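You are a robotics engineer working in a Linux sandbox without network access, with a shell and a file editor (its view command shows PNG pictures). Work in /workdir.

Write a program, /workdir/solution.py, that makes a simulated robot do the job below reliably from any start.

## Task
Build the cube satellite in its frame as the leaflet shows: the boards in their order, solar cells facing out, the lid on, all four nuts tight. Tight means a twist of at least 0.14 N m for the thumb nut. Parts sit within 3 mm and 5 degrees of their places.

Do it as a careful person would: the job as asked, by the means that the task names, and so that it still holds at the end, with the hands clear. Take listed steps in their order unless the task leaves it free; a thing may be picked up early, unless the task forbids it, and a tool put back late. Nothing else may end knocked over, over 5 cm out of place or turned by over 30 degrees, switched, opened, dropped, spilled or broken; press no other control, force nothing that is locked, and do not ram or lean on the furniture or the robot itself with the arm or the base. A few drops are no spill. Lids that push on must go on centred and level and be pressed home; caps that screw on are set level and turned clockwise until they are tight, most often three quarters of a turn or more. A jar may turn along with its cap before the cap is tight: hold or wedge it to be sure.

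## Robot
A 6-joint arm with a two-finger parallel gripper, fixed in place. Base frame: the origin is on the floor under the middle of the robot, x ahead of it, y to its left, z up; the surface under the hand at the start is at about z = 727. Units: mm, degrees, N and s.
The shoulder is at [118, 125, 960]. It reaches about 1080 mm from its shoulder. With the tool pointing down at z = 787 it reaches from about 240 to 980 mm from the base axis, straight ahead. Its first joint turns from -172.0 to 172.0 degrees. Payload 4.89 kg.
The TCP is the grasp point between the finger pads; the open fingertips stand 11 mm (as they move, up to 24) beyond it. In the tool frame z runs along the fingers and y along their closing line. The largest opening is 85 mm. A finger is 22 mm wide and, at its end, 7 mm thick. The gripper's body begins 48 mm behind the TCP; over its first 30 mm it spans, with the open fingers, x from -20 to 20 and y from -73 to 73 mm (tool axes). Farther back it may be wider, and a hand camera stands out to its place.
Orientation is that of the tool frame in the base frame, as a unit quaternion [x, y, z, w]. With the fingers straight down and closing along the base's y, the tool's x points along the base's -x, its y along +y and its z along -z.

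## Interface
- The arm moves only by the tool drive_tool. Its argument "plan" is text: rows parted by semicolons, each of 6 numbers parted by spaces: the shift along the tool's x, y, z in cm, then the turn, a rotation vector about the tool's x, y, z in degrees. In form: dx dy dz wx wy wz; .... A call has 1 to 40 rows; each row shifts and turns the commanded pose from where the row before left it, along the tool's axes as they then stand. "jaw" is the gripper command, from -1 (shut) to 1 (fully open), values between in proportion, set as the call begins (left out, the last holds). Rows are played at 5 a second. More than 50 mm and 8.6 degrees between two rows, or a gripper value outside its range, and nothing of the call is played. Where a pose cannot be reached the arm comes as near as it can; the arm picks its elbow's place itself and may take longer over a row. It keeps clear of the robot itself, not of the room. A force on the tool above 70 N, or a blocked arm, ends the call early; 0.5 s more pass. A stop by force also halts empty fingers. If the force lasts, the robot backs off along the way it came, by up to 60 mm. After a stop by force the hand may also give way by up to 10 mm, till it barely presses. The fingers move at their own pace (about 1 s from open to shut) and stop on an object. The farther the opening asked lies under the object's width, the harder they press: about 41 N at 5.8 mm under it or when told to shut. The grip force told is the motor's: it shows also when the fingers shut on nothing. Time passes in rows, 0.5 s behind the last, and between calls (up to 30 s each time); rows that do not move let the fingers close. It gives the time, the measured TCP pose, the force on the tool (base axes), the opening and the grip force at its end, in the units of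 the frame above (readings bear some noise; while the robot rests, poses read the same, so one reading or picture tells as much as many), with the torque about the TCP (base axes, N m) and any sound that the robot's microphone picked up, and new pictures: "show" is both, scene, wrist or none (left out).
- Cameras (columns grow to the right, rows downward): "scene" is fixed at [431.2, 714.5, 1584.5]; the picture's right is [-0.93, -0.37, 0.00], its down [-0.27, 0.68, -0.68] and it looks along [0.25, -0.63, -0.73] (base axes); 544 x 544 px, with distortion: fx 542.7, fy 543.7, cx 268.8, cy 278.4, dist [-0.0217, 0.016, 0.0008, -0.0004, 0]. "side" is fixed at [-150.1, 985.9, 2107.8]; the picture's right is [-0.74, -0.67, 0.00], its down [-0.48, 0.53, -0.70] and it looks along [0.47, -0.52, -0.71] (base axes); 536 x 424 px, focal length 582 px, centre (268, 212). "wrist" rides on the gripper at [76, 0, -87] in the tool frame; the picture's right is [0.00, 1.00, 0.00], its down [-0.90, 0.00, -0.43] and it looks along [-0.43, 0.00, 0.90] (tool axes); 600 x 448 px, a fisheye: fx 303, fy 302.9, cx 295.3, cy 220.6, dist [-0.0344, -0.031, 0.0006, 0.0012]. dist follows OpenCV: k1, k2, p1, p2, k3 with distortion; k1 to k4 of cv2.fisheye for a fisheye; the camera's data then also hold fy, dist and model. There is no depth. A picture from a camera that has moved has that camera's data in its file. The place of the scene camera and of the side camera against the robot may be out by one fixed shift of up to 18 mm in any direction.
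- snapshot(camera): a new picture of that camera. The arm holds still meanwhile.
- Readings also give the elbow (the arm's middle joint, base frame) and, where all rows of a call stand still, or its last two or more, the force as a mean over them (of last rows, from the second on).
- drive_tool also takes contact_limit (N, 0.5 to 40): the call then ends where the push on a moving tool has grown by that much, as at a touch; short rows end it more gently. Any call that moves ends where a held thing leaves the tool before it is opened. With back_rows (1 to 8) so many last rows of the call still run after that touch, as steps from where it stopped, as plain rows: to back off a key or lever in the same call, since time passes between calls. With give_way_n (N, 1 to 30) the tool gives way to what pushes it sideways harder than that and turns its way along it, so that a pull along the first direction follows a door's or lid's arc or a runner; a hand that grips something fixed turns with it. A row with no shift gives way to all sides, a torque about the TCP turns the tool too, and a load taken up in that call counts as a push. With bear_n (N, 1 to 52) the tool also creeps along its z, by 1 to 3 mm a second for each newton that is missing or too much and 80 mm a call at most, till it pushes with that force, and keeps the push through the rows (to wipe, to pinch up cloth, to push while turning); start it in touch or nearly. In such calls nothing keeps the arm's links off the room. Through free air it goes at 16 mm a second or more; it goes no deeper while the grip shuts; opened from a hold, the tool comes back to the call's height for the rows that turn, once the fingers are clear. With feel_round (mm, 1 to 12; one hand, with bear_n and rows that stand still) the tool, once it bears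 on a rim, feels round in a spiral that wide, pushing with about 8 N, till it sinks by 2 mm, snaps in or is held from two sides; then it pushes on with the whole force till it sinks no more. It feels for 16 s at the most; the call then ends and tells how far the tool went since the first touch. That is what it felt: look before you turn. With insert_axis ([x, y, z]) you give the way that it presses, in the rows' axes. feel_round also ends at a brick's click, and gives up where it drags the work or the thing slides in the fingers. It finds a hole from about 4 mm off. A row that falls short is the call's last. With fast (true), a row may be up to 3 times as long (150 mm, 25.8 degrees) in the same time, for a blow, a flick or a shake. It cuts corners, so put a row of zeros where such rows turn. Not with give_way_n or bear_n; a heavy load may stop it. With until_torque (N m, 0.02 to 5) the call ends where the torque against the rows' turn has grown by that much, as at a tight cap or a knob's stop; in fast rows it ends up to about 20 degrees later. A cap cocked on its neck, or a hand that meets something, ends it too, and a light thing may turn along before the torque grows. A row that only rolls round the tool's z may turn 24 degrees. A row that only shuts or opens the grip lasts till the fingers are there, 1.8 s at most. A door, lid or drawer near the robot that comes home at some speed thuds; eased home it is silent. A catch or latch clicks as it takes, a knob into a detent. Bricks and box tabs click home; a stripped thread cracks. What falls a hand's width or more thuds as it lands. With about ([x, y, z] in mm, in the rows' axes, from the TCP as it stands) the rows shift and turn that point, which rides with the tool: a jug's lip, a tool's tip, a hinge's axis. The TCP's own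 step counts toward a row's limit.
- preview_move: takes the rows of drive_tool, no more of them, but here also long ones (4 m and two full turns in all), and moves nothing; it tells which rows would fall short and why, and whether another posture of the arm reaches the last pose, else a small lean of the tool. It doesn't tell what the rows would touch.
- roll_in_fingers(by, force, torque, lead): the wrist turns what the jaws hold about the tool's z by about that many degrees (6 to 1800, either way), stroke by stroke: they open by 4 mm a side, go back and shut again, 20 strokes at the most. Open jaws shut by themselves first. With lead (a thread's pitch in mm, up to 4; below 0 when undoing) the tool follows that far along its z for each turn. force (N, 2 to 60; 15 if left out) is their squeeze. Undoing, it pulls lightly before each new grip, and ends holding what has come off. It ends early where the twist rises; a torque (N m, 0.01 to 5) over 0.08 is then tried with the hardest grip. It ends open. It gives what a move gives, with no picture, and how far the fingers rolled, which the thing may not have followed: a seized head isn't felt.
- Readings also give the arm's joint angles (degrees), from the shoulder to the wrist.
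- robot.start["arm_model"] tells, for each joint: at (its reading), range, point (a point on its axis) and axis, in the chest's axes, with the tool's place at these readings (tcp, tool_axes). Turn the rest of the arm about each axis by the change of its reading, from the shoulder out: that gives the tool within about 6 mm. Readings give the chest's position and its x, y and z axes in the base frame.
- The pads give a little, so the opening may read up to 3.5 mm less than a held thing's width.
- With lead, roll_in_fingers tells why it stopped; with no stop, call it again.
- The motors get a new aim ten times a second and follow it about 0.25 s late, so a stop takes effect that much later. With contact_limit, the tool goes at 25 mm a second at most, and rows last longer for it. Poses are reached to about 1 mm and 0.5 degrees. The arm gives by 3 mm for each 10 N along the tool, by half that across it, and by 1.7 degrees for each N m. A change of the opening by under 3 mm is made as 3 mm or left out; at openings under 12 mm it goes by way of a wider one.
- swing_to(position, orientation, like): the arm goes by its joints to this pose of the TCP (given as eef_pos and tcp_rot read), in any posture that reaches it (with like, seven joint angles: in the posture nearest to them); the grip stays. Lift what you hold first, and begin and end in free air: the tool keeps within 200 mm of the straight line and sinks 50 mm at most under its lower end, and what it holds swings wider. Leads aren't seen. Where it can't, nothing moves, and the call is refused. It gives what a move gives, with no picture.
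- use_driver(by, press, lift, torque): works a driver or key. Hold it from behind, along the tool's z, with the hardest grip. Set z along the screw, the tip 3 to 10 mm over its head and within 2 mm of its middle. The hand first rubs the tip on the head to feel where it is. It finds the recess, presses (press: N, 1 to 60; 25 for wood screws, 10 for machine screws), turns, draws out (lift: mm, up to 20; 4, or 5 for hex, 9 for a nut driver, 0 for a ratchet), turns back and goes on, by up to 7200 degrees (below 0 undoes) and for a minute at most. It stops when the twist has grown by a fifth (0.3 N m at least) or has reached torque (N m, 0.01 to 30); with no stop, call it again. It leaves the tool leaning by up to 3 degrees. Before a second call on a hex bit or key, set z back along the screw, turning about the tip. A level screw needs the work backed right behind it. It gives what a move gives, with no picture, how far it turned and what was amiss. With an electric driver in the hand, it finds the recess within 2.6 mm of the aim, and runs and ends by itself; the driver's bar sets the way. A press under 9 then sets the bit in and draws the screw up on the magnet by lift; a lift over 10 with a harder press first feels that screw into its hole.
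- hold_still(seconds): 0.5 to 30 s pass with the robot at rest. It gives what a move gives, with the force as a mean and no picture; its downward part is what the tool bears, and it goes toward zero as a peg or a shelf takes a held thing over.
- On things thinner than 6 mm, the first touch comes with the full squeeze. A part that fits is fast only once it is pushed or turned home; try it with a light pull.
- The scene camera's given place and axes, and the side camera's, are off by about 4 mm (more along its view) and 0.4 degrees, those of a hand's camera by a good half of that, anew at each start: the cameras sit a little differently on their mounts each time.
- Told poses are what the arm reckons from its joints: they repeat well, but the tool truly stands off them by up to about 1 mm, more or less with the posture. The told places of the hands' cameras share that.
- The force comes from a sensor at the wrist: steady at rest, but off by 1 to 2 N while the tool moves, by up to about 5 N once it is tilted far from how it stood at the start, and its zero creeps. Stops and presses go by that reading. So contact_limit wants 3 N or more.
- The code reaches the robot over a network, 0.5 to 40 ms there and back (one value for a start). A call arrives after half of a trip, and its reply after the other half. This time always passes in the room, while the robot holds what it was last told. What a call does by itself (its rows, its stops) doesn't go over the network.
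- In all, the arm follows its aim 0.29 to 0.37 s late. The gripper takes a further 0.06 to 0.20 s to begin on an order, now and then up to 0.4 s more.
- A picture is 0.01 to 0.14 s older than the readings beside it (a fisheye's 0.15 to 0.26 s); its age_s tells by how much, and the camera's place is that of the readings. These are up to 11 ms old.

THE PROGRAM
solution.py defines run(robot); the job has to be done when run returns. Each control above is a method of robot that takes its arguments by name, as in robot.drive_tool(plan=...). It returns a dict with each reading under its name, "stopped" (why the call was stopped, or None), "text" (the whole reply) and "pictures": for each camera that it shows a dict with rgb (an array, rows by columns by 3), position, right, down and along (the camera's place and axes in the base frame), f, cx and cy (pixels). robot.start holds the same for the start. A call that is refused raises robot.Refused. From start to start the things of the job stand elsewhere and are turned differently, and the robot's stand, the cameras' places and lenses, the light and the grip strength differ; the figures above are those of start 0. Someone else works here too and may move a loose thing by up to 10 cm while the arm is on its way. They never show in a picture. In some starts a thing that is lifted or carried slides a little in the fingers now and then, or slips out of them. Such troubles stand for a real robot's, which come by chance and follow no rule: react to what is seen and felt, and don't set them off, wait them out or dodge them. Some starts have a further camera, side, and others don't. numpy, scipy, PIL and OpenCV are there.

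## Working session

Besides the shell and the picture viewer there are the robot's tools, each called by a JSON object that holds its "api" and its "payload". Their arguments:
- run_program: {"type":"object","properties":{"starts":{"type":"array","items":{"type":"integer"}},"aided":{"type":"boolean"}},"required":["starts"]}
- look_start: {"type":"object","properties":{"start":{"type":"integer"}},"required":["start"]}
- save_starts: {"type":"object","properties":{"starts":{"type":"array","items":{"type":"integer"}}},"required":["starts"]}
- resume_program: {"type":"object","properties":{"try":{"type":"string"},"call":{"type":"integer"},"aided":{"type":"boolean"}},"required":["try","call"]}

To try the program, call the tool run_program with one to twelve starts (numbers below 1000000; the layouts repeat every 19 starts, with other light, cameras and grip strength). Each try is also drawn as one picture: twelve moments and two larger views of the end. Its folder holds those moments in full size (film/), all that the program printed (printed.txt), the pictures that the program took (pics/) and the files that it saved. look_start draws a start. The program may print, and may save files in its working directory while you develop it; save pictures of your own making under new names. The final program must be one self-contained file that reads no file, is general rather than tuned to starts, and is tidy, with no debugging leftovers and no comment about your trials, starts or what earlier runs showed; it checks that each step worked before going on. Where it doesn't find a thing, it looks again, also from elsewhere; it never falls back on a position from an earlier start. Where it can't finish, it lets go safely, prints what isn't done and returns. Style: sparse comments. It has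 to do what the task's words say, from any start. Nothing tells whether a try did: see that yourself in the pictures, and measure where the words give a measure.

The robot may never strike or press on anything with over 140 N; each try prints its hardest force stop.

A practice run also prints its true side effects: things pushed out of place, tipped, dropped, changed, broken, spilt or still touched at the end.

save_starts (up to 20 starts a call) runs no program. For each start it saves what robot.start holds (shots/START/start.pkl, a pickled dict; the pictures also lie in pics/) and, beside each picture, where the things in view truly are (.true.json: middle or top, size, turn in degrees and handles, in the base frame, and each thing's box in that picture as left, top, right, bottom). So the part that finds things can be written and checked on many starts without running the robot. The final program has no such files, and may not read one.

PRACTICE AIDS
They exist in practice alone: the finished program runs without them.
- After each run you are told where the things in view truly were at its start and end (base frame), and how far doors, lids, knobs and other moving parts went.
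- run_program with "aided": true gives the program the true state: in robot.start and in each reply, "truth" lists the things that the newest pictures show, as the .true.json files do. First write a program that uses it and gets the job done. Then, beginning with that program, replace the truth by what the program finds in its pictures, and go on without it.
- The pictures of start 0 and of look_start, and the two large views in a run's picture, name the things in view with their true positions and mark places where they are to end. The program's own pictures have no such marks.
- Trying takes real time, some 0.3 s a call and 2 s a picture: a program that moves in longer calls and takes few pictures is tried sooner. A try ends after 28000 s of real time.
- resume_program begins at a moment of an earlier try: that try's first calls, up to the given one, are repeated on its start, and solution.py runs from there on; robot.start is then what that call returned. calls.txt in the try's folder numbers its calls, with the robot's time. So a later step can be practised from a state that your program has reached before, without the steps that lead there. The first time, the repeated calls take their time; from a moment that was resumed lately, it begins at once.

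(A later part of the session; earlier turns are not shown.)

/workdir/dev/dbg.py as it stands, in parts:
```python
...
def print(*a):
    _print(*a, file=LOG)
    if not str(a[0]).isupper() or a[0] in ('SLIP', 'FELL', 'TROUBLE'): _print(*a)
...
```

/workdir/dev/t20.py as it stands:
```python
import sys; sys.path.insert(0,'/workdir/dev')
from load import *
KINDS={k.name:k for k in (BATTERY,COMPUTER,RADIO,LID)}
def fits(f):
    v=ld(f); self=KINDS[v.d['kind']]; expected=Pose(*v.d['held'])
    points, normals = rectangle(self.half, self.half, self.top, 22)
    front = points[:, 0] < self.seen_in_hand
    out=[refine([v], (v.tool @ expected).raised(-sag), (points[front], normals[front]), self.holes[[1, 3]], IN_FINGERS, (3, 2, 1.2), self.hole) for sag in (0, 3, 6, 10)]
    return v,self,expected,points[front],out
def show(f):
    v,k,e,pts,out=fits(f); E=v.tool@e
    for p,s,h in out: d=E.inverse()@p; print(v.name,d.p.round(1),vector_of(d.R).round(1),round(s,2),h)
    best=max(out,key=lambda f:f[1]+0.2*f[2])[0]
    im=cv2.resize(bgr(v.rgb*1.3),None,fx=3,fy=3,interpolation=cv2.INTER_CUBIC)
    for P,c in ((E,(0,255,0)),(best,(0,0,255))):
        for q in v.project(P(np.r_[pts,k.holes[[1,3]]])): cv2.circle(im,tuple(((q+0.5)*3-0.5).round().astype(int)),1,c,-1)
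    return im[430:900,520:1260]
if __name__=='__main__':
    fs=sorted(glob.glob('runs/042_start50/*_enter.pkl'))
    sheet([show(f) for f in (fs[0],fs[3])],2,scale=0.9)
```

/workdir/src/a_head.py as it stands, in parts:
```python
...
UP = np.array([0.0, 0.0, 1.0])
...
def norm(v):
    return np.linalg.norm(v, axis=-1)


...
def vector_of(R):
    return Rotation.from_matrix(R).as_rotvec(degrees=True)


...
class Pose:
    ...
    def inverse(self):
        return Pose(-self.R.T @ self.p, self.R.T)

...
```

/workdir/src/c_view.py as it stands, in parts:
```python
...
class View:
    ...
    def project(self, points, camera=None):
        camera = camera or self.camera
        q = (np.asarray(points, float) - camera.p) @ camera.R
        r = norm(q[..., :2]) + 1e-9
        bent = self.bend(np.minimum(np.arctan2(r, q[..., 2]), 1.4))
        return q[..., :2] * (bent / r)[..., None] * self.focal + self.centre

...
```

View /workdir/v/a.png

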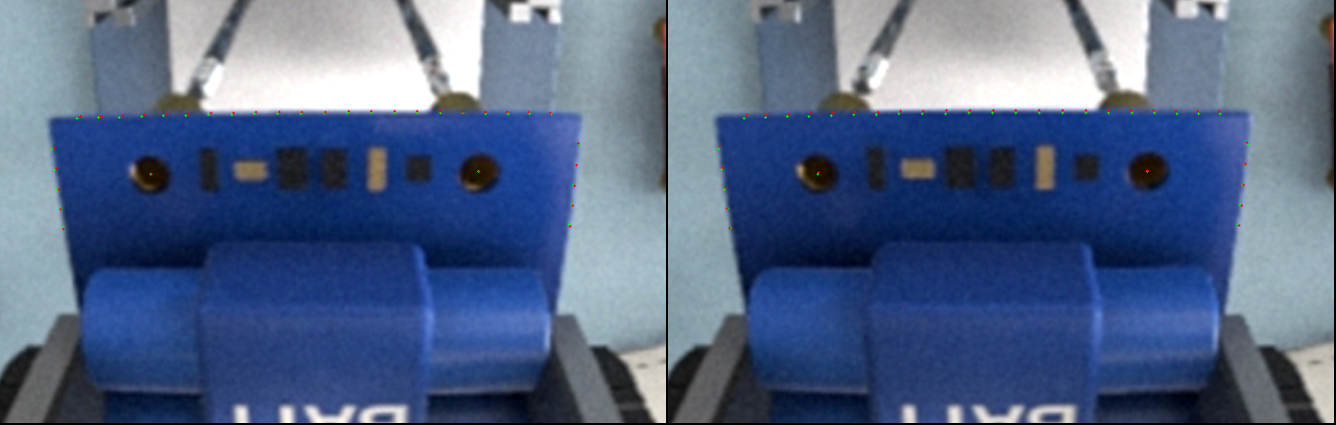

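```bash
cd /workdir; cat > dev/t21.py <<'E'
from t20 import *
from multiprocessing import Pool
def one(f):
    try: v,k,e,pts,out=fits(f)
    except Exception as x: return
    E=v.tool@e; p,s,h=max(out,key=lambda f:f[1]+0.2*f[2]); d=E.inverse()@p
    mid=k.holes[[1,3]].mean(0)
    T=[t for t in v.truth or [] if k.name in t['name']]
    tr=T and ((T[0]['centre']-E(UP*k.height/2))@E.R).round(1).tolist()+[T[0]['tilt']]
    px=norm(v.project(p(np.r_[pts,k.holes[[1,3]]]))-v.project(E(np.r_[pts,k.holes[[1,3]]]))).mean()
    return f[5:-10],k.name,d.p[[0,2]],(d(mid)-mid)[[0,2]],vector_of(d.R)[1],s,h,px,tr,E.tilt
if __name__=='__main__':
    with Pool(2) as p: R=[r for r in p.map(one,sorted(glob.glob('runs/0[1-4]*/*_enter.pkl')),10) if r]
    pickle.dump(R,open('dev/inhand.pkl','wb'))
    for n in KINDS:
        r=[x for x in R if x[1]==n]; q=[x for x in r if x[7]<1.5]
        print(n,len(r),len(q),'pitch',np.percentile([x[4] for x in q],[0,5,50,95,100]),'mid x',np.percentile([x[3][0] for x in q],[0,50,100]),'z',np.percentile([x[3][1] for x in q],[0,50,100]))
    for x in R:
        if x[7]>=1.5 or abs(x[4])>2.5: print(x[0],x[1][:5],x[2].round(1),x[3].round(1),'pitch %.1f s %.2f h %d px %.1f'%x[4:8],x[8],round(x[9],1))
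E
python3 dev/t21.py
```

```text
battery board 100 89 pitch [-5.64 -4.77 -2.82  0.48  1.39] mid x [-0.53 -0.07  0.48] z [-0.83 -0.07  0.29]
computer board 93 76 pitch [-2.34 -0.94 -0.27  0.48  1.68] mid x [-0.71 -0.05  0.53] z [-0.94 -0.03  0.43]
radio board 84 80 pitch [-2.04 -1.26 -0.66 -0.15  0.48] mid x [-0.67 -0.1   0.46] z [-0.72 -0.15  0.36]
lid 50 44 pitch [-0.4  -0.18  0.21  0.47  0.61] mid x [-0.5   0.03  0.41] z [-0.2   0.13  0.74]
014_start1/030 compu [-1.3 -2.4] [-0.3 -1.2] pitch 2.4 s 1.00 h 1 px 2.7 [0.3, 0.2, -2.6, 2] 0.0
018_start2/023 compu [0.5 0.4] [-0.1 -0.3] pitch -1.5 s 0.95 h 2 px 1.6 [-0.6, -0.9, 0.6, 0] 0.0
018_start3/022 batte [0.7 1.4] [-0.3  0.1] pitch -2.5 s 1.00 h 2 px 2.4 [-0.4, 0.0, 1.1, 0] 0.2
018_start3/025 compu [-1.9 -3. ] [-0.7 -1.6] pitch 2.7 s 1.00 h 1 px 4.5 [-0.4, 0.9, -2.4, 3] 0.0
018_start3/028 radio [-1.1 -2. ] [-0.2 -1. ] pitch 1.9 s 1.00 h 1 px 2.6 [0.1, -0.4, -1.4, 3] 0.0
018_start4/020 batte [-0.  -0.1] [-0.2 -0.3] pitch -0.4 s 1.00 h 1 px 2.2 [-0.2, -0.2, 0.6, 0] 0.3
019_start0/032 batte [1.7 1.6] [0.5 0. ] pitch -3.0 s 1.00 h 2 px 1.0 [1.2, 0.3, -0.2, 0] 0.5
019_start3/026 compu [-1.9 -3.7] [-0.2 -1.6] pitch 4.0 s 1.00 h 1 px 3.1 [-0.6, 0.2, -2.6, 4] 0.0
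019_start3/125 lid [-0.7  0. ] [-0.7  0.1] pitch 0.2 s 0.96 h 2 px 1.7 [-0.9, 0.1, 0.4, 0] 0.0
019_start7/020 batte [1.2 1.9] [-0.1  0.1] pitch -3.4 s 1.00 h 1 px 0.9 [-0.0, 0.3, 0.4, 0] 0.0
024_start4/020 batte [1.5 1.5] [ 0.1 -0.3] pitch -3.4 s 1.00 h 2 px 0.5 [-0.6, -0.4, 0.5, 0] 0.0
025_start2/020 batte [1.7 2.3] [0.1 0.2] pitch -4.0 s 1.00 h 2 px 0.8 [0.8, -0.5, 0.5, 0] 0.0
026_start1/020 batte [1.8 2.3] [-0.1 -0.2] pitch -4.6 s 1.00 h 2 px 1.1 [-0.4, -0.4, -0.8, 0] 0.0
026_start4/020 batte [1.6 1.7] [-0.1 -0.5] pitch -4.1 s 1.00 h 2 px 0.9 [-0.2, -0.8, -0.3, 0] 0.0
026_start6/020 batte [1.6 1.7] [ 0.2 -0.2] pitch -3.5 s 1.00 h 1 px 0.4 [0.2, 0.4, 0.1, 0] 0.0
026_start7/020 batte [0.7 1.3] [-0.4 -0.2] pitch -2.8 s 1.00 h 0 px 1.4 [-0.9, 0.3, -0.7, 0] 0.0
026_start7/023 compu [ 0.8 -0. ] [ 0.7 -0.1] pitch -0.0 s 1.00 h 2 px 1.6 [-0.1, -0.0, -0.5, 0] 0.5
026_start8/022 batte [1.4 1.9] [0.2 0.3] pitch -3.1 s 0.97 h 2 px 1.1 [0.4, -0.7, 0.6, 0] 0.8
027_start1/020 batte [1.7 1.9] [ 0.2 -0.1] pitch -3.7 s 1.00 h 1 px 0.6 [0.0, 0.1, -0.1, 0] 0.0
027_start1/023 compu [-2.5 -5.2] [-0.4 -2.8] pitch 4.8 s 1.00 h 2 px 4.7 [-0.5, -0.3, -4.5, 5] 0.0
027_start4/020 batte [1.2 1.3] [-0.  -0.3] pitch -3.0 s 1.00 h 1 px 0.9 [0.1, -0.5, 0.3, 0] 0.4
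027_start5/020 batte [1.2 1.3] [ 0.1 -0.1] pitch -2.6 s 1.00 h 2 px 0.4 [0.8, 0.3, 0.9, 0] 0.1
027_start6/020 batte [2.3 2.3] [ 0.4 -0.3] pitch -4.9 s 1.00 h 2 px 1.1 [0.6, 0.0, 1.0, 1] 0.1
027_start7/020 batte [ 1.3 -0.2] [-0.1 -2. ] pitch -3.4 s 1.00 h 2 px 2.4 [-0.9, 0.1, -2.5, 1] 0.6
027_start8/022 batte [1.5 2.3] [-0.1  0.2] pitch -3.9 s 1.00 h 1 px 1.1 [0.5, 0.1, 1.1, 0] 0.5
028_start5/020 batte [1.5 1.8] [0.2 0.2] pitch -3.0 s 1.00 h 2 px 0.6 [0.5, 0.8, 0.1, 0] 0.3
028_start6/020 batte [1.8 2.4] [0.1 0.1] pitch -4.3 s 1.00 h 2 px 0.7 [0.3, 0.8, 0.2, 0] 0.3
028_start6/033 lid [-0.8  0. ] [-0.8  0.1] pitch 0.2 s 0.88 h 2 px 1.8 [-1.0, -0.1, 0.8, 0] 0.0
028_start8/022 batte [2.1 2.4] [ 0.3 -0.1] pitch -4.5 s 1.00 h 2 px 1.0 [0.5, -0.2, 1.4, 0] 0.2
028_start8/035 lid [0.7 0.1] [0.7 0.3] pitch 0.3 s 0.90 h 2 px 1.7 [0.9, -0.6, 1.3, 0] 0.8
029_start1/020 batte [1.1 1.6] [-0.1  0.1] pitch -2.8 s 0.97 h 1 px 0.4 [0.4, -0.3, -0.4, 0] 0.0
029_start3/022 batte [1.4 1.9] [0.1 0.1] pitch -3.3 s 1.00 h 1 px 1.2 [-0.3, -0.4, -0.3, 0] 0.0
029_start3/025 compu [-2.4 -4.5] [-0.3 -2.1] pitch 4.7 s 1.00 h 1 px 4.0 [-0.8, -0.3, -4.6, 4] 0.4
029_start3/043 lid [ 0.  -0.6] [ 0.  -0.4] pitch 0.3 s 0.92 h 2 px 1.7 [-0.0, 0.2, -0.6, 0] 0.2
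029_start7/020 batte [0.8 1.3] [-0.3 -0.1] pitch -2.6 s 1.00 h 0 px 1.0 [0.1, -0.5, -0.3, 0] 0.5
029_start7/033 lid [-0.7  0.2] [-0.7  0.3] pitch 0.3 s 0.92 h 2 px 1.6 [-0.8, -0.2, -0.5, 0] 0.8
029_start9/020 batte [-0.5 -4.5] [-0.4 -4.4] pitch 0.2 s 1.00 h 1 px 5.0 [-1.4, 0.5, -6.2, 3] 0.0
030_start4/020 batte [1.9 1.9] [ 0.2 -0.3] pitch -4.1 s 1.00 h 2 px 0.4 [0.0, -0.8, 0.1, 0] 0.0
030_start8/022 batte [1.4 2. ] [0.1 0.2] pitch -3.4 s 1.00 h 2 px 0.5 [0.7, -0.3, 0.2, 0] 0.7
030_start8/025 compu [-0.7  0.2] [-0.8  0.1] pitch -0.2 s 1.00 h 2 px 1.6 [-0.5, -0.8, 0.5, 0] 0.6
032_start6/020 batte [1.4 1.8] [-0.  -0.1] pitch -3.6 s 1.00 h 2 px 1.0 [0.4, 0.2, -0.2, 0] 0.0
032_start8/022 batte [1.7 2.3] [0.1 0. ] pitch -4.2 s 1.00 h 2 px 1.2 [0.8, -0.7, 0.8, 0] 0.6
033_start19/022 batte [1.8 2.3] [0.2 0.1] pitch -4.1 s 1.00 h 2 px 0.5 [] 1.0
033_start20/020 batte [1.4 1.8] [-0.2 -0.3] pitch -4.0 s 1.00 h 1 px 1.2 [] 0.6
033_start20/023 compu [-2.1 -2.9] [-0.9 -1.4] pitch 2.8 s 1.00 h 0 px 3.8 [] 0.0
033_start23/020 batte [1.3 2. ] [-0.1  0.1] pitch -3.6 s 1.00 h 1 px 0.6 [] 0.0
033_start24/020 batte [1.9 2.1] [ 0.2 -0.2] pitch -4.3 s 1.00 h 0 px 0.5 [] 0.0
033_start25/020 batte [1.9 2. ] [ 0.2 -0.3] pitch -4.3 s 0.97 h 2 px 0.8 [] 0.5
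033_start27/022 batte [2.1 2.1] [ 0.4 -0.1] pitch -4.2 s 1.00 h 2 px 1.1 [] 0.4
033_start27/025 compu [-0.5  0.1] [-0.9 -0.4] pitch -0.9 s 0.98 h 1 px 2.3 [] 0.3
033_start28/020 batte [1.5 1.7] [ 0.2 -0. ] pitch -3.2 s 1.00 h 1 px 0.7 [] 0.4
033_start29/020 batte [1.6 2. ] [ 0.  -0.1] pitch -3.9 s 1.00 h 2 px 0.9 [] 0.3
033_start30/020 batte [-0.6  0.4] [-0.8  0.2] pitch -0.4 s 1.00 h 0 px 1.8 [] 0.0
034_start15/036 batte [1.7 1.4] [-0.  -0.8] pitch -4.2 s 1.00 h 1 px 1.2 [-0.3, -0.1, -0.8, 0] 0.1
034_start15/058 radio [-1.9 -3.3] [-0.9 -2.2] pitch 2.2 s 1.00 h 1 px 4.4 [-1.2, -0.2, -3.8, 2] 0.5
034_start2/028 batte [1.6 1.4] [ 0.2 -0.3] pitch -3.2 s 1.00 h 2 px 0.5 [0.1, -0.3, -0.2, 0] 0.0
034_start2/050 radio [-1.2 -2.4] [-0.5 -1.6] pitch 1.7 s 1.00 h 2 px 3.1 [-0.9, 0.0, -1.4, 3] 0.3
034_start5/028 batte [0.7 1.3] [-0.4 -0. ] pitch -2.6 s 1.00 h 2 px 1.1 [0.4, 0.8, 0.2, 1] 0.0
035_start10/051 compu [-0.5  0.1] [-0.5  0.2] pitch 0.1 s 0.98 h 0 px 1.7 [-1.1, 0.2, 1.1, 1] 0.4
035_start11/036 batte [0.8 1.6] [-0.6 -0.2] pitch -3.4 s 1.00 h 1 px 2.0 [-0.8, -0.4, 0.3, 0] 0.0
035_start11/055 compu [-1.  -1.7] [-0.3 -0.9] pitch 1.5 s 1.00 h 2 px 1.9 [-0.6, 0.4, -1.5, 2] 0.0
035_start8/030 batte [1.1 1.9] [-0.3  0.1] pitch -3.4 s 1.00 h 1 px 0.9 [0.3, -0.2, 0.8, 0] 0.4
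036_start1/032 batte [1.  1.8] [-0.5 -0.1] pitch -3.7 s 1.00 h 2 px 1.8 [-0.0, 0.3, -0.4, 0] 0.0
036_start6/020 batte [1.7 2.5] [-0.1  0.1] pitch -4.4 s 1.00 h 2 px 0.8 [0.2, -0.2, 0.4, 0] 0.0
036_start7/020 batte [1.1 2. ] [-0.5 -0.2] pitch -4.0 s 1.00 h 1 px 1.8 [-0.3, -0.2, -0.4, 0] 0.3
037_start1/028 batte [1.7 1.9] [ 0.1 -0.3] pitch -4.1 s 1.00 h 2 px 0.8 [-0.3, -0.1, -0.6, 0] 0.0
037_start10/020 batte [1.4 1.5] [ 0.1 -0.2] pitch -3.2 s 1.00 h 2 px 0.6 [-0.4, -0.2, 1.0, 0] 0.7
037_start16/023 compu [-3.2 -7.4] [-0.8 -4.7] pitch 5.4 s 1.00 h 1 px 7.3 [-0.5, 0.2, -8.1, 6] 0.0
037_start3/030 batte [0.7 1.3] [-0.4 -0.1] pitch -2.7 s 1.00 h 1 px 1.4 [-0.9, -0.4, 0.1, 0] 0.0
037_start6/020 batte [1.7 2.5] [-0.1 -0.1] pitch -4.7 s 1.00 h 2 px 1.1 [0.6, -0.1, 0.3, 0] 0.0
041_start40/020 batte [2.2 2.5] [0.4 0.1] pitch -4.5 s 1.00 h 2 px 1.1 [] 0.5
041_start40/023 compu [-0.4  0.7] [-0.8  0.2] pitch -1.0 s 0.98 h 1 px 1.5 [] 0.6
041_start41/025 compu [-1.5 -1.8] [-0.5 -0.5] pitch 2.5 s 1.00 h 1 px 2.0 [] 0.5
041_start41/080 lid [-2.4 -0. ] [-2.4 -0. ] pitch 0.0 s 0.86 h 0 px 5.2 [] 0.6
041_start42/020 batte [1.7 1.9] [0.3 0. ] pitch -3.4 s 1.00 h 1 px 1.2 [] 0.5
042_start34/028 batte [1.1 1.6] [-0.4 -0.4] pitch -3.8 s 1.00 h 1 px 1.6 [] 0.0
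042_start44/020 batte [1.1 1.8] [-0.4 -0.2] pitch -3.6 s 1.00 h 2 px 1.3 [] 0.6
042_start45/026 radio [-0.5  0.1] [-0.8 -0.3] pitch -0.7 s 1.00 h 2 px 1.9 [] 0.6
042_start46/025 compu [-0.9  0.3] [-0.9  0.3] pitch 0.0 s 0.95 h 2 px 1.7 [] 0.0
042_start49/020 batte [1.5 1.6] [ 0.3 -0.1] pitch -3.1 s 1.00 h 1 px 0.5 [] 0.0
042_start50/020 batte [2.2 2.6] [ 0.1 -0.4] pitch -5.4 s 1.00 h 2 px 0.7 [] 0.8
042_start50/023 batte [1.6 2.2] [-0.3 -0.4] pitch -4.8 s 1.00 h 2 px 1.5 [] 0.9
042_start50/026 batte [2.1 2.6] [-0.1 -0.5] pitch -5.6 s 1.00 h 2 px 1.3 [] 0.8
042_start50/029 batte [1.8 2.5] [-0.1 -0.2] pitch -5.0 s 1.00 h 1 px 0.9 [] 0.7
042_start52/020 batte [-0.8 -4.3] [-0.6 -4.1] pitch 0.5 s 1.00 h 1 px 5.4 [] 0.5
042_start52/023 compu [-1.3 -2.1] [-0.6 -1.2] pitch 1.7 s 1.00 h 0 px 2.9 [] 0.4
042_start53/020 batte [0.  1.3] [-0.9  0. ] pitch -2.4 s 1.00 h 2 px 2.3 [] 0.0
```

```bash
cd /workdir && ls src dev && wc -l src/* && cat src/f_parts.py
```

```text
dev:
ba0.py
base.py
build.sh
cal.pkl
cal0.npy
cases.py
cmp.py
cmp2.py
cmp3.py
collect.py
dbg.py
drops.py
e1.py
e14.py
e15.py
e2.py
e3.py
e4.py
e5.py
e6.py
e7.py
e8.py
e9.py
ed.py
ev.py
final_040.py
geo.py
holes.pkl
inhand.pkl
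lay.py
lg.sh
load.py
missed.py
mode.py
mont.py
p1.py
p2.py
show.py
slips.py
src_dbg
src_old1
src_old2
src_old3
src_old4
state20.pkl
stats.py
t1.py
t10.py
t11.py
t12.py
t13.py
t14.py
t15.py
t16.py
t17.py
t18.py
t19.py
t2.py
t20.py
t21.py
t3.py
t4.py
t5.py
t6.py
t7.py
t8.py
t9.py
v1.py
v2.py
v3.py
w1.py
w2.py
x1.py
x2.py
x3.py
x4.py

src:
a_head.py
b_arm.py
c_view.py
d_fit.py
e_frame.py
f_parts.py
g_bench.py
h_job.py
  140 src/a_head.py
  210 src/b_arm.py
   87 src/c_view.py
  198 src/d_fit.py
   55 src/e_frame.py
  432 src/f_parts.py
  313 src/g_bench.py
  412 src/h_job.py
 1847 total


def mat_colour(view, frame):
    points = np.concatenate([rectangle(half, half, 0, 30)[0][30:] for half in (100, 120, 140)])
    return np.median(view.sample(frame(points))[view.sees(frame(points))], axis=0)


def violet(r, g, b):
    """The blue of the cells and the battery, also under glare."""
    return ramp(b - g + 0.7 * np.clip(r - g, -0.1, 0.1), 0.07, 0.16)


def square_shell(half):
    squares = (half - 2.5, 7), (0.6 * half, 3), (half + 3.5, 7)
    rim, field, beyond = (rectangle(size, size, 0, count)[0] for size, count in squares)
    return shell(np.r_[rim, field], beyond)


def sides_of(core):
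    """The eight ways in which a square can lie in the same place."""
    return [core @ turned([flip, 0, 0]) @ turned(UP * yaw) for flip in (0, 180) for yaw in QUARTERS]


def settled(pose, tilts):
    """A pose tipped to the nearest of some tilts."""
    tilt = min(tilts, key=lambda tilt: abs(tilt - pose.tilt))
    return pose.tipped(lean_of(pose.R[:, 2]) * (tilt / max(pose.tilt, 1e-6) - 1))


def slanted(p, yaw=0.0, slant=0.0, beyond=0.0):
    """Fingertips turned about their closing line, some way beyond a point."""
    return hand_at(p, yaw).nudged([0, 0, 0, 0, slant, 0]) @ Pose(UP * beyond)


class Grip:
    """A way to take a part: to fit it at once, or to put it down at a tilt, rest, and take it anew."""

    def __init__(self, tips, width, opening, rest=None, cost=0.0):
        self.hand = tips @ Pose(-UP * tip_length(width))
        self.width, self.opening, self.rest, self.drop = width, opening, rest, 0
        self.cost = cost if rest is None else cost + 30 + 2 * rest


class Part:
    """A part's axes stand at the middle of its foot; those of its core lie in its flat side, if it has one."""
    count, mouth, rest, least_score, flatness, most_drop = 1, ROD_TOP, 0, 0.28, 0, 0
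    turns = [Pose()]
    rotations = np.array([R @ turn(UP * yaw) for R in sphere(140)[:70] for yaw in range(0, 90, 18)])

    def box(self, pose):
        return Box(pose, self.half, self.half, self.height)

    def solids(self, pose):
        return [self.box(pose)]

    def lowest(self, pose):
        return self.box(pose).points()[:, 2].min()

    def in_guides(self, offset):
        """Whether a part that stands so against its place is on its rods or in its slots."""
        return norm(offset.p[:2]) < 4 and norm(vector_of(offset.R)) < 10 and offset.p[2] < self.mouth - self.seat - 2

    def lies_flat(self, pose):
        """Whether the part offers no grip when it lies on the table with this side up."""
        return False

    def laid(self, pose, place, angle):
        """The pose of the part once it has been turned and has settled at a place."""
        core = pose @ self.core
        core = settled(core, (0, 180) if self.lies_flat(pose) else (0, 90, 180)).tipped(UP * angle)
        pose = Pose(place, core.R) @ self.core.inverse()
        return pose.raised(place[2] - self.lowest(pose))

    def attitude(self, held, rest):
        """The most upright hand that sets the held part down on the origin at a tilt."""
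        lean = lean_of(DOWN @ (held @ self.core).R[:, 2])
        hand = hand_at([0, 0, 0]).tipped(lean * (rest / max(norm(lean), 1e-6) - 1))
        return hand.shifted(-np.r_[(hand @ held @ self.core).p[:2], self.lowest(hand @ held)])

    def usable(self, grips):
        """The grips that leave the hand over the table when the part is put down, or let go just above it."""
        for grip in grips:
            if grip.rest is not None:
                hand = np.concatenate(hand_pieces(round(grip.width)) + hand_pieces(round(grip.opening)))
                lowest = self.attitude(grip.hand.inverse(), grip.rest)(hand)[:, 2].min()
                grip.drop = 0 if lowest > 0.5 else 7 - lowest
                grip.cost += 2 * grip.drop
        return [grip for grip in grips if grip.drop <= self.most_drop]

    def viewpoint(self, pose, yaw):
        return hand_at(pose.p + UP * 165, yaw)


class Plate(Part):
    """A flat square part with the four keyed holes and a block on top to take it by."""
    flatness, seen_in_hand, hole = 0.05, 12, HOLE

    def __init__(self, name, tint, height, block, tips, seat):
        self.name, self.tint, self.height, self.seat = name, tint, height, seat
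        self.core = Pose(UP * (self.top - self.thickness / 2))
        self.holes, self.shell = RODS + UP * self.top, square_shell(self.half)
        self.square = rectangle(self.half, self.half, self.top, 8)
        self.edges = self.bare(*rectangle(self.half, self.half, self.top, 14))
        grips = [Grip(slanted(UP * tips), block, block + 18)]
        grips += [Grip(slanted(UP * (tips + abs(slant) / 5), yaw, slant), block, block + 18, 0, abs(slant) / 2)
                  for yaw in self.block_yaws for slant in range(-30, 31, 6)]
        self.grips = self.usable(grips + self.edge_grips())

    def bare(self, points, normals):
        """The stretches of an outline that nothing on the part stands over."""
        return points, normals

    def pinches(self, places, depth, opening, cost):
        """Grips on the two faces, some way in from an edge."""
        edges = [self.core @ turned(UP * yaw) @ turned([90, 0, 0]) for yaw in QUARTERS]
        return [Grip(edge @ slanted([x, 0, self.half - depth], flip, slant), self.thickness, opening, 35,
                     cost + abs(x) / 5)
                for edge in edges for x in places for flip in (0, 180) for slant in range(-45, 46, 15)]

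    def resolve(self, views, core):
        """The pose of the part from that of its flat side, or None."""
        options = []
        for side in sides_of(core):
            pose = side @ self.core.inverse()
            above, below = facing(views, side), facing(views, side @ turned([180, 0, 0]))
            faces = [(above, self.holes, 0), (below, RODS, self.thickness)]
            score = sum(match_holes(view, pose, holes, self.hole)[0] for seeing, holes, _ in faces for view in seeing)
            options.append((score + self.marks(pose, above, below), pose, max(faces, key=lambda face: len(face[0]))))
        _, pose, (views, holes, depth) = max(options, key=lambda option: option[0])
        if not views:
            return None
        edges = placed(self.edges, Pose(-UP * depth))
        pose, share, count = refine(views, pose, edges, holes, FREE, (5, 3, 2, 1.5), self.hole)
        return pose if share > 0.3 and count >= 3 or share > 0.5 and 50 < pose.tilt < 130 else None

    def sightings(self, view, table):
        """Rough places of what has the part's colour and shape, with a score."""
        image = tinted(view, self.tint)
        places = table_below(view, table + self.top, 4)
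        amount = np.clip(view.sample(places, image * view.clear), 0, 0.5)
        likeness = ring_mean(amount, 22, self.half, 4) - ring_mean(amount, 1.45 * self.half, 1.9 * self.half, 4)
        found = []
        for cell in summits(likeness - 0.04, 15, 3):
            poses = spread(level(places[cell]).at_height(table), 16, 4, range(0, 90, 6))
            found.append(best_outline(view, image, self.square, poses, (3, 6), 0.15))
        return [(score, pose) for score, pose in found if score > 0.4]

    def locate(self, view, near, reach):
        """The pose of the part if it lies near a place, else None."""
        image = tinted(view, self.tint)
        score, pose = best_outline(view, image, self.square, spread(near, reach, 3, range(0, 90, 5)), (3, 6), 0.15)
        if score < 0.4:
            return None
        pose = best_outline(view, image, self.square, spread(pose, 3, 1, range(-4, 5)), (1.5,), 0.3)[1]
        pose = refine([view], pose, self.square, [], ON_TABLE, (2.5,))[0]
        sides = [(*match_holes(view, side, self.holes, self.hole), side) for side in sides_of(pose)[:4]]
        (score, shift, side), second = sorted(sides, key=lambda t: -t[0])[:2]
        if score < max(2.7, second[0] + 0.6):
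            return None
        pose, share, holes = refine([view], side @ shift, self.edges, self.holes, ON_TABLE, (2, 1.5), self.hole)
        return level(pose.p, pose.yaw) if holes >= 3 and share > 0.4 else None

    def in_hand(self, view, expected):
        """Where the held part sits in the tool's axes, or None if it isn't made out."""
        points, normals = rectangle(self.half, self.half, self.top, 22)
        front = points[:, 0] < self.seen_in_hand
        fits = [refine([view], (view.tool @ expected).raised(-sag), (points[front], normals[front]), self.holes[[1, 3]],
                       IN_FINGERS, (3, 2, 1.2), self.hole) for sag in (0, 3, 6, 10)]
        pose, share, holes = max(fits, key=lambda fit: fit[1] + 0.2 * fit[2])
        if share + 0.2 * holes < 0.75:
            return None
        pose = view.tool.inverse() @ pose
        slide = pose.p - expected.p
        return pose if slide[2] > 1.2 or abs(slide[0]) > 1.2 else expected


class Board(Plate):
    half, top, thickness, most_drop, block_yaws = 39, 24, 2, 36, (0, 180)
    # Slants of a grip from edge to edge, each with the tilt at which the board is then put down.
    spans = ((0, 0), (15, 0), (30, 0), (45, 0), (55, 0), (75, 20), (90, 35),
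             (100, 38), (110, 38), (120, 38), (130, 38), (179, 179))

    def bare(self, points, normals):
        keep = (normals[:, 0] <= 0) | (np.abs(points[:, 1]) >= 24)
        return points[keep], normals[keep]

    def edge_grips(self):
        grips = [Grip(slanted(self.core.p, yaw, side * slant, 3 + 8 * abs(np.cos(np.radians(slant)))), 78, 85, rest,
                      30 + (yaw % 180) * rest / 70)
                 for yaw in QUARTERS for side in (-1, 1) for slant, rest in self.spans]
        return grips + self.pinches([0], 14, 34, 60)

    def likeness(self, r, g, b):
        return ramp(self.tint(r, g, b), 0.08, 0.22)

    def marks(self, pose, above, below):
        """How well the brass spacers show where a pose would have them."""
        return sum(view.sample(pose(RODS + UP * 9), tinted(view, LID.likeness)).sum() for view in below)


class Battery(Board):
    seen_in_hand = -18

    def bare(self, points, normals):
        keep = np.abs(points[:, 0]) >= 24
        return super().bare(points[keep], normals[keep])

    def likeness(self, r, g, b):
        return violet(r, g, b)


class Lid(Plate):
    half, top, thickness, block_yaws, hole = 51, 4, 4, QUARTERS, LID_HOLE

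    def edge_grips(self):
        return self.pinches([-30, 0, 30], 18, 24, 0)

    def solids(self, pose):
        return [Box(pose, self.half, self.half, self.top), Box(pose, 13, 13, self.height)]

    def lies_flat(self, pose):
        return pose.tilt > 90

    def likeness(self, r, g, b):
        return ramp(self.tint(r, g, b), 0.18, 0.3)

    def marks(self, pose, above, below):
        """How well the white block shows where a pose would have it."""
        return -sum(vote(view, pose([UP * self.height]), self.likeness, 0.5) for view in above)


def darkness(view):
    return -np.log(cv2.GaussianBlur(view.rgb.mean(-1), (0, 0), 0.7) + 6)


def circle(radius, z):
    normals = np.array([turn(UP * a)[:, 0] for a in range(0, 360, 20)])
    return radius * normals + UP * z, normals


class Nut(Part):
    name, half, height, seat = 'thumb nut', 9.5, 22, 110
    count, least_score = 4, 0.47
    core = Pose(UP * 11)
    turns = [turned(UP * yaw) for yaw in range(0, 360, 15)]
    rotations = sphere(60)

    def __init__(self):
        self.shell = shell(self.surface(-1), self.surface(1.5))
        grips = [Grip(slanted(UP * 10), 19, 36), Grip(slanted(UP * 19, 0, 179), 19, 36, 179)]
        for side in (-1, 1):
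            grips += [Grip(slanted(UP * 10.5, 0, side * slant), 19, 36, 0, slant / 3)
                      for slant in (8, 16, 24, 35, 45, 55)]
            grips += [Grip(slanted(UP * 15, 0, side * slant, 4), 19, 36, 90) for slant in (70, 90, 110)]
            grips += [Grip(slanted(UP * 12.5, 0, side * slant), 19, 36, 90) for slant in (125, 135)]
            grips += [Grip(self.core @ turned([90 * side, 0, 0]) @ slanted([0, 0, -4]), 22, 38, 90, 10)]
        self.grips = self.usable(grips)

    @staticmethod
    def surface(gap):
        rings = [(9.5 + gap, z) for z in (-3 - gap, 1.5, 6.5, 11 + gap)] + [(6 + gap, -7), (6 + gap, -11 - gap)]
        ends = [circle(4, z)[0][::4] for z in (-11 - gap, 11 + gap)]
        return np.concatenate([circle(*ring)[0][k % 2::2] for k, ring in enumerate(rings)] + ends)

    def likeness(self, r, g, b):
        mat = np.median(np.r_[0, b[(np.abs(r - b) < 0.08) & (np.abs(g - b) < 0.05) & (b > -0.6)]]).astype(np.float32)
        return ramp(4.5 * np.minimum(g - b, 0.03) - np.max([r - 0.1, g, b], axis=0) + mat, 0.4, 0.75)

    def resolve(self, views, core):
        """The pose of the nut from its rough one, made exact by the hole if it stands on an end."""
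        tilt = round(settled(core, (0, 90, 180)).tilt)
        if abs(tilt - core.tilt) < 20:
            core = settled(core, [tilt])
            top = core.p + UP * 11
            spots = [(view, find_spot(view, level(top), 4, NUT_HOLE if tilt == 0 else HOLE)) for view in views]
            spots = [spot for spot in spots if spot[1] is not None]
            if tilt != 90 and len(spots) > 1:
                fit = least_squares(lambda x: np.ravel([view.project(x) - pixel for view, pixel in spots]), top,
                                    loss='soft_l1')
                core = Pose(fit.x - UP * 11, core.R)
        return core @ self.core.inverse()

    def sightings(self, view, table):
        image = darkness(view)
        places = table_below(view, table + 15, 2.5)
        below = view.sample(places, image)
        steep = norm(places - view.camera.p) < 1.3 * (view.camera.p[2] - table)
        likeness = (ring_mean(below, 0, 7, 2.5) - ring_mean(below, 16, 22, 2.5)) * view.sees(places) * steep
        found = []
        for cell in summits(likeness - 0.2, 9, 12):
            poses = spread(level(places[cell]).at_height(table), 4, 1)
            score, pose = best_outline(view, image, circle(11, 15), poses, (5, 8), 0.3)
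            around = view.sample(pose(circle(21, 15)[0]), image)
            if score > 0.6 and np.subtract(*np.percentile(around, [70, 20])) < 0.25:
                found.append((score, pose))
        return found

    def locate(self, view, near, reach):
        """The place of an upright nut: a black hole in a dark disc."""
        image = darkness(view)
        pose = best_outline(view, image, circle(9.5, 22), spread(near, reach, 1.5), (3.5,), 0.2)[1]
        pixel = find_spot(view, pose.raised(22), 9, NUT_HOLE)
        if pixel is None:
            return None
        shift = least_squares(lambda x: view.project(pose([*x, 22])) - pixel, [0, 0]).x
        pose = level(pose([*shift, 0]))
        points, normals = circle(9.5, 22)
        far = normals @ (pose.p - view.camera.p) > 0
        # Under glare the top is as bright as the mat, but greyer.
        image = image + 2 * tinted(view, lambda r, g, b: r - g)
        score = best_outline(view, image, (points[far], normals[far]), spread(pose, 0, 1), (2,), 0.15)[0]
        return pose if score > 0.45 else None


BATTERY = Battery('battery board', lambda r, g, b: b - g, height=44, block=65, tips=29, seat=16)
COMPUTER = Board('computer board', lambda r, g, b: g - np.maximum(r, b), height=40, block=38, tips=27, seat=40)
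RADIO = Board('radio board', lambda r, g, b: r - np.maximum(g, b) - abs(g - b), height=39, block=40, tips=27, seat=64)
LID = Lid('lid', lambda r, g, b: np.minimum(r, g) - b, height=17, block=25, tips=6, seat=106)
NUT = Nut()
ON_TABLE = np.array([20, 20, 0.01, 0.01, 0.01, 20])
FREE = np.array([20, 20, 20, 20, 20, 20])
IN_FINGERS = np.array([6, 0.2, 8, 0.03, 8, 0.2])

# Panel axes: x along its width, y out of the cells, z up from its foot.
FACE = Pose([0, 1.5, 44.5], turn([-90, 0, 0]))
RACK_PITCH = 46.7


def cell_outline(depth):
    """The edges of a panel's cells, down to a depth under their top, in the axes of its face."""
    sides = [([side * 37.5, y - 37, 0], [side, 0, 0]) for side in (-1, 1) for y in np.arange(9, depth, 4)]
    top = [([x, -37, 0], [0, -1, 0]) for x in range(-24, 25, 8)]
    return tuple(np.array(part, float) for part in zip(*sides, *top))


def blue(r, g, b):
    return b - r


def find_rack(view, table):
    """A score and the middle of the row of four panels."""
    image = tinted(view, blue)
    places = table_below(view, table + 70, 5)
    likeness = ring_mean(np.clip(view.sample(places, image * view.clear) - 0.5, 0, 0.5), 0, 80, 5)
    row = joined(*(placed(cell_outline(22), FACE.shifted([0, k * RACK_PITCH, 0])) for k in (-1.5, -0.5, 0.5, 1.5)))
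    best = 0, None
    for cell in summits(likeness - 0.03, 25, 2):
        near = level(places[cell]).at_height(table + 5)
        ahead = heading(view.camera.p - near.p) - 90
        pose = best_outline(view, image, row, spread(near, 48, 4, ahead + np.arange(-72, 73, 6)), (4,), 0.5)[1]
        found = best_outline(view, image, row, spread(pose, 4, 1, range(-4, 5)), (2, 4), 0.5)
        best = max(best, found, key=lambda t: t[0])
    return best


class Panel(Part):
    name, half, height, seat = 'solar panel', 43, 89, 16
    count, mouth, rest, least_score = 4, POST_TOP, 35, 0.47
    core = FACE.nudged([0, 0, -1.5, 0, 0, 0])
    turns = [Pose(), Pose(UP * 89, turn([0, 180, 0]))]
    shell = square_shell(43.7)

    def __init__(self):
        spots = [(0, 54, 0), *itertools.product(range(-30, 31, 10), (64, 73), range(-45, 46, 15))]
        grips = [Grip(slanted([x, 0, z], flip, slant), 3, 24, None, z - 54 + abs(x) / 2 + abs(slant) / 3)
                 for x, z, slant in spots for flip in (0, 180)]
        for yaw, z in ((0, 28), (90, 27), (-90, 27)):
            edge = Pose(self.core.p, turn([0, yaw, 0]))
            grips += [Grip(edge @ slanted([x, 0, z], flip, slant), 3, 24, self.rest, abs(x) / 5)
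                      for x in (-28, 0, 28) for flip in (0, 180) for slant in range(-45, 46, 15)]
        self.grips = self.usable(grips)

    def box(self, pose):
        return Box(pose, self.half, 1.5, self.height)

    def lies_flat(self, pose):
        return True

    def viewpoint(self, pose, yaw):
        return pose @ hand_at([0, 20, 130], -90)

    def likeness(self, r, g, b):
        return np.maximum(ramp(r - b, 0.06, 0.16) * ramp(r - b, 0.8, 0.6) * ramp(r, -0.6, -0.4), violet(r, g, b))

    def resolve(self, views, core):
        """The pose of the panel from that of its outline: which side has the cells, and which is the longer."""
        def cells(side):
            return sum(vote(view, side(field), violet, 0.4) for view in facing(views, side))

        field = rectangle(22, 22, 0, 4)[0]
        core = max(sides_of(core)[::4], key=cells)
        fits = []
        for side in sides_of(core)[:2]:
            seeing = facing(views, side)
            if len(seeing) >= len(views) / 2:
                points, normals = rectangle(37.5, 37.5, 1.5, 12)
                keep = np.abs(np.cross(points, normals)[:, 2]) < 28
                side, share, _ = refine(seeing, side, (points[keep], normals[keep]), [], FREE, (5, 3, 1.5))
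                line = side([[x, 0, 1.5] for x in range(-30, 31, 5) if x])
                fits.append((-sum(vote(view, line, violet, 0.5) for view in seeing), share, side))
            else:
                side, share, _ = refine(views, side, rectangle(43.6, 44.7, 0, 12), [], FREE, (4, 2.5, 1.5))
                fits.append((share, share, side))
        _, share, core = max(fits, key=lambda fit: fit[0])
        return core @ self.core.inverse() if share > 0.35 else None

    def locate(self, view, near, reach):
        """The pose of a panel that stands near a place with its cells toward the camera, or None."""
        image = tinted(view, blue)
        outline = cell_outline(55)
        poses = spread(near, reach + 8, 1.5, (-3, 0, 3))
        score, pose = best_outline(view, image, placed(outline, FACE), poses, (1.5, 3), 0.5)
        if score < 0.6:
            return None
        face, share, _ = refine([view], pose @ FACE, outline, [], np.array([10, 0.3, 10, 1, 2, 0.5]), (2, 1.5))
        pose = face @ FACE.inverse()
        return level(pose(UP * 78), pose.yaw).raised(-78) if share > 0.7 else None


PANEL = Panel()
LEAFLET_LEAN = turned([0, 37, 0])


def find_leaflet(view, frame):
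    """The middle of the lower edge of the leaflet that leans behind the frame."""
    image = tinted(view, lambda r, g, b: r - b)
    foot = [([0, y, 0], [0, 0, -1]) for y in range(-190, 191, 20)]
    ends = [([0, 200 * side, z], [0, side, 0]) for side in (-1, 1) for z in range(10, 80, 15)]
    outline = placed([np.array(part, float) for part in zip(*foot, *ends)], LEAFLET_LEAN)
    poses = spread(frame.nudged([120, 0, 0, 0, 0, 0]), 150, 6, range(-18, 19, 3))
    behind = np.abs(frame.inverse()(poses[0])[:, 0] - 120) < 80
    return best_outline(view, image, outline, (poses[0][behind], poses[1][behind]), (4, 8), 0.12)[1]
```

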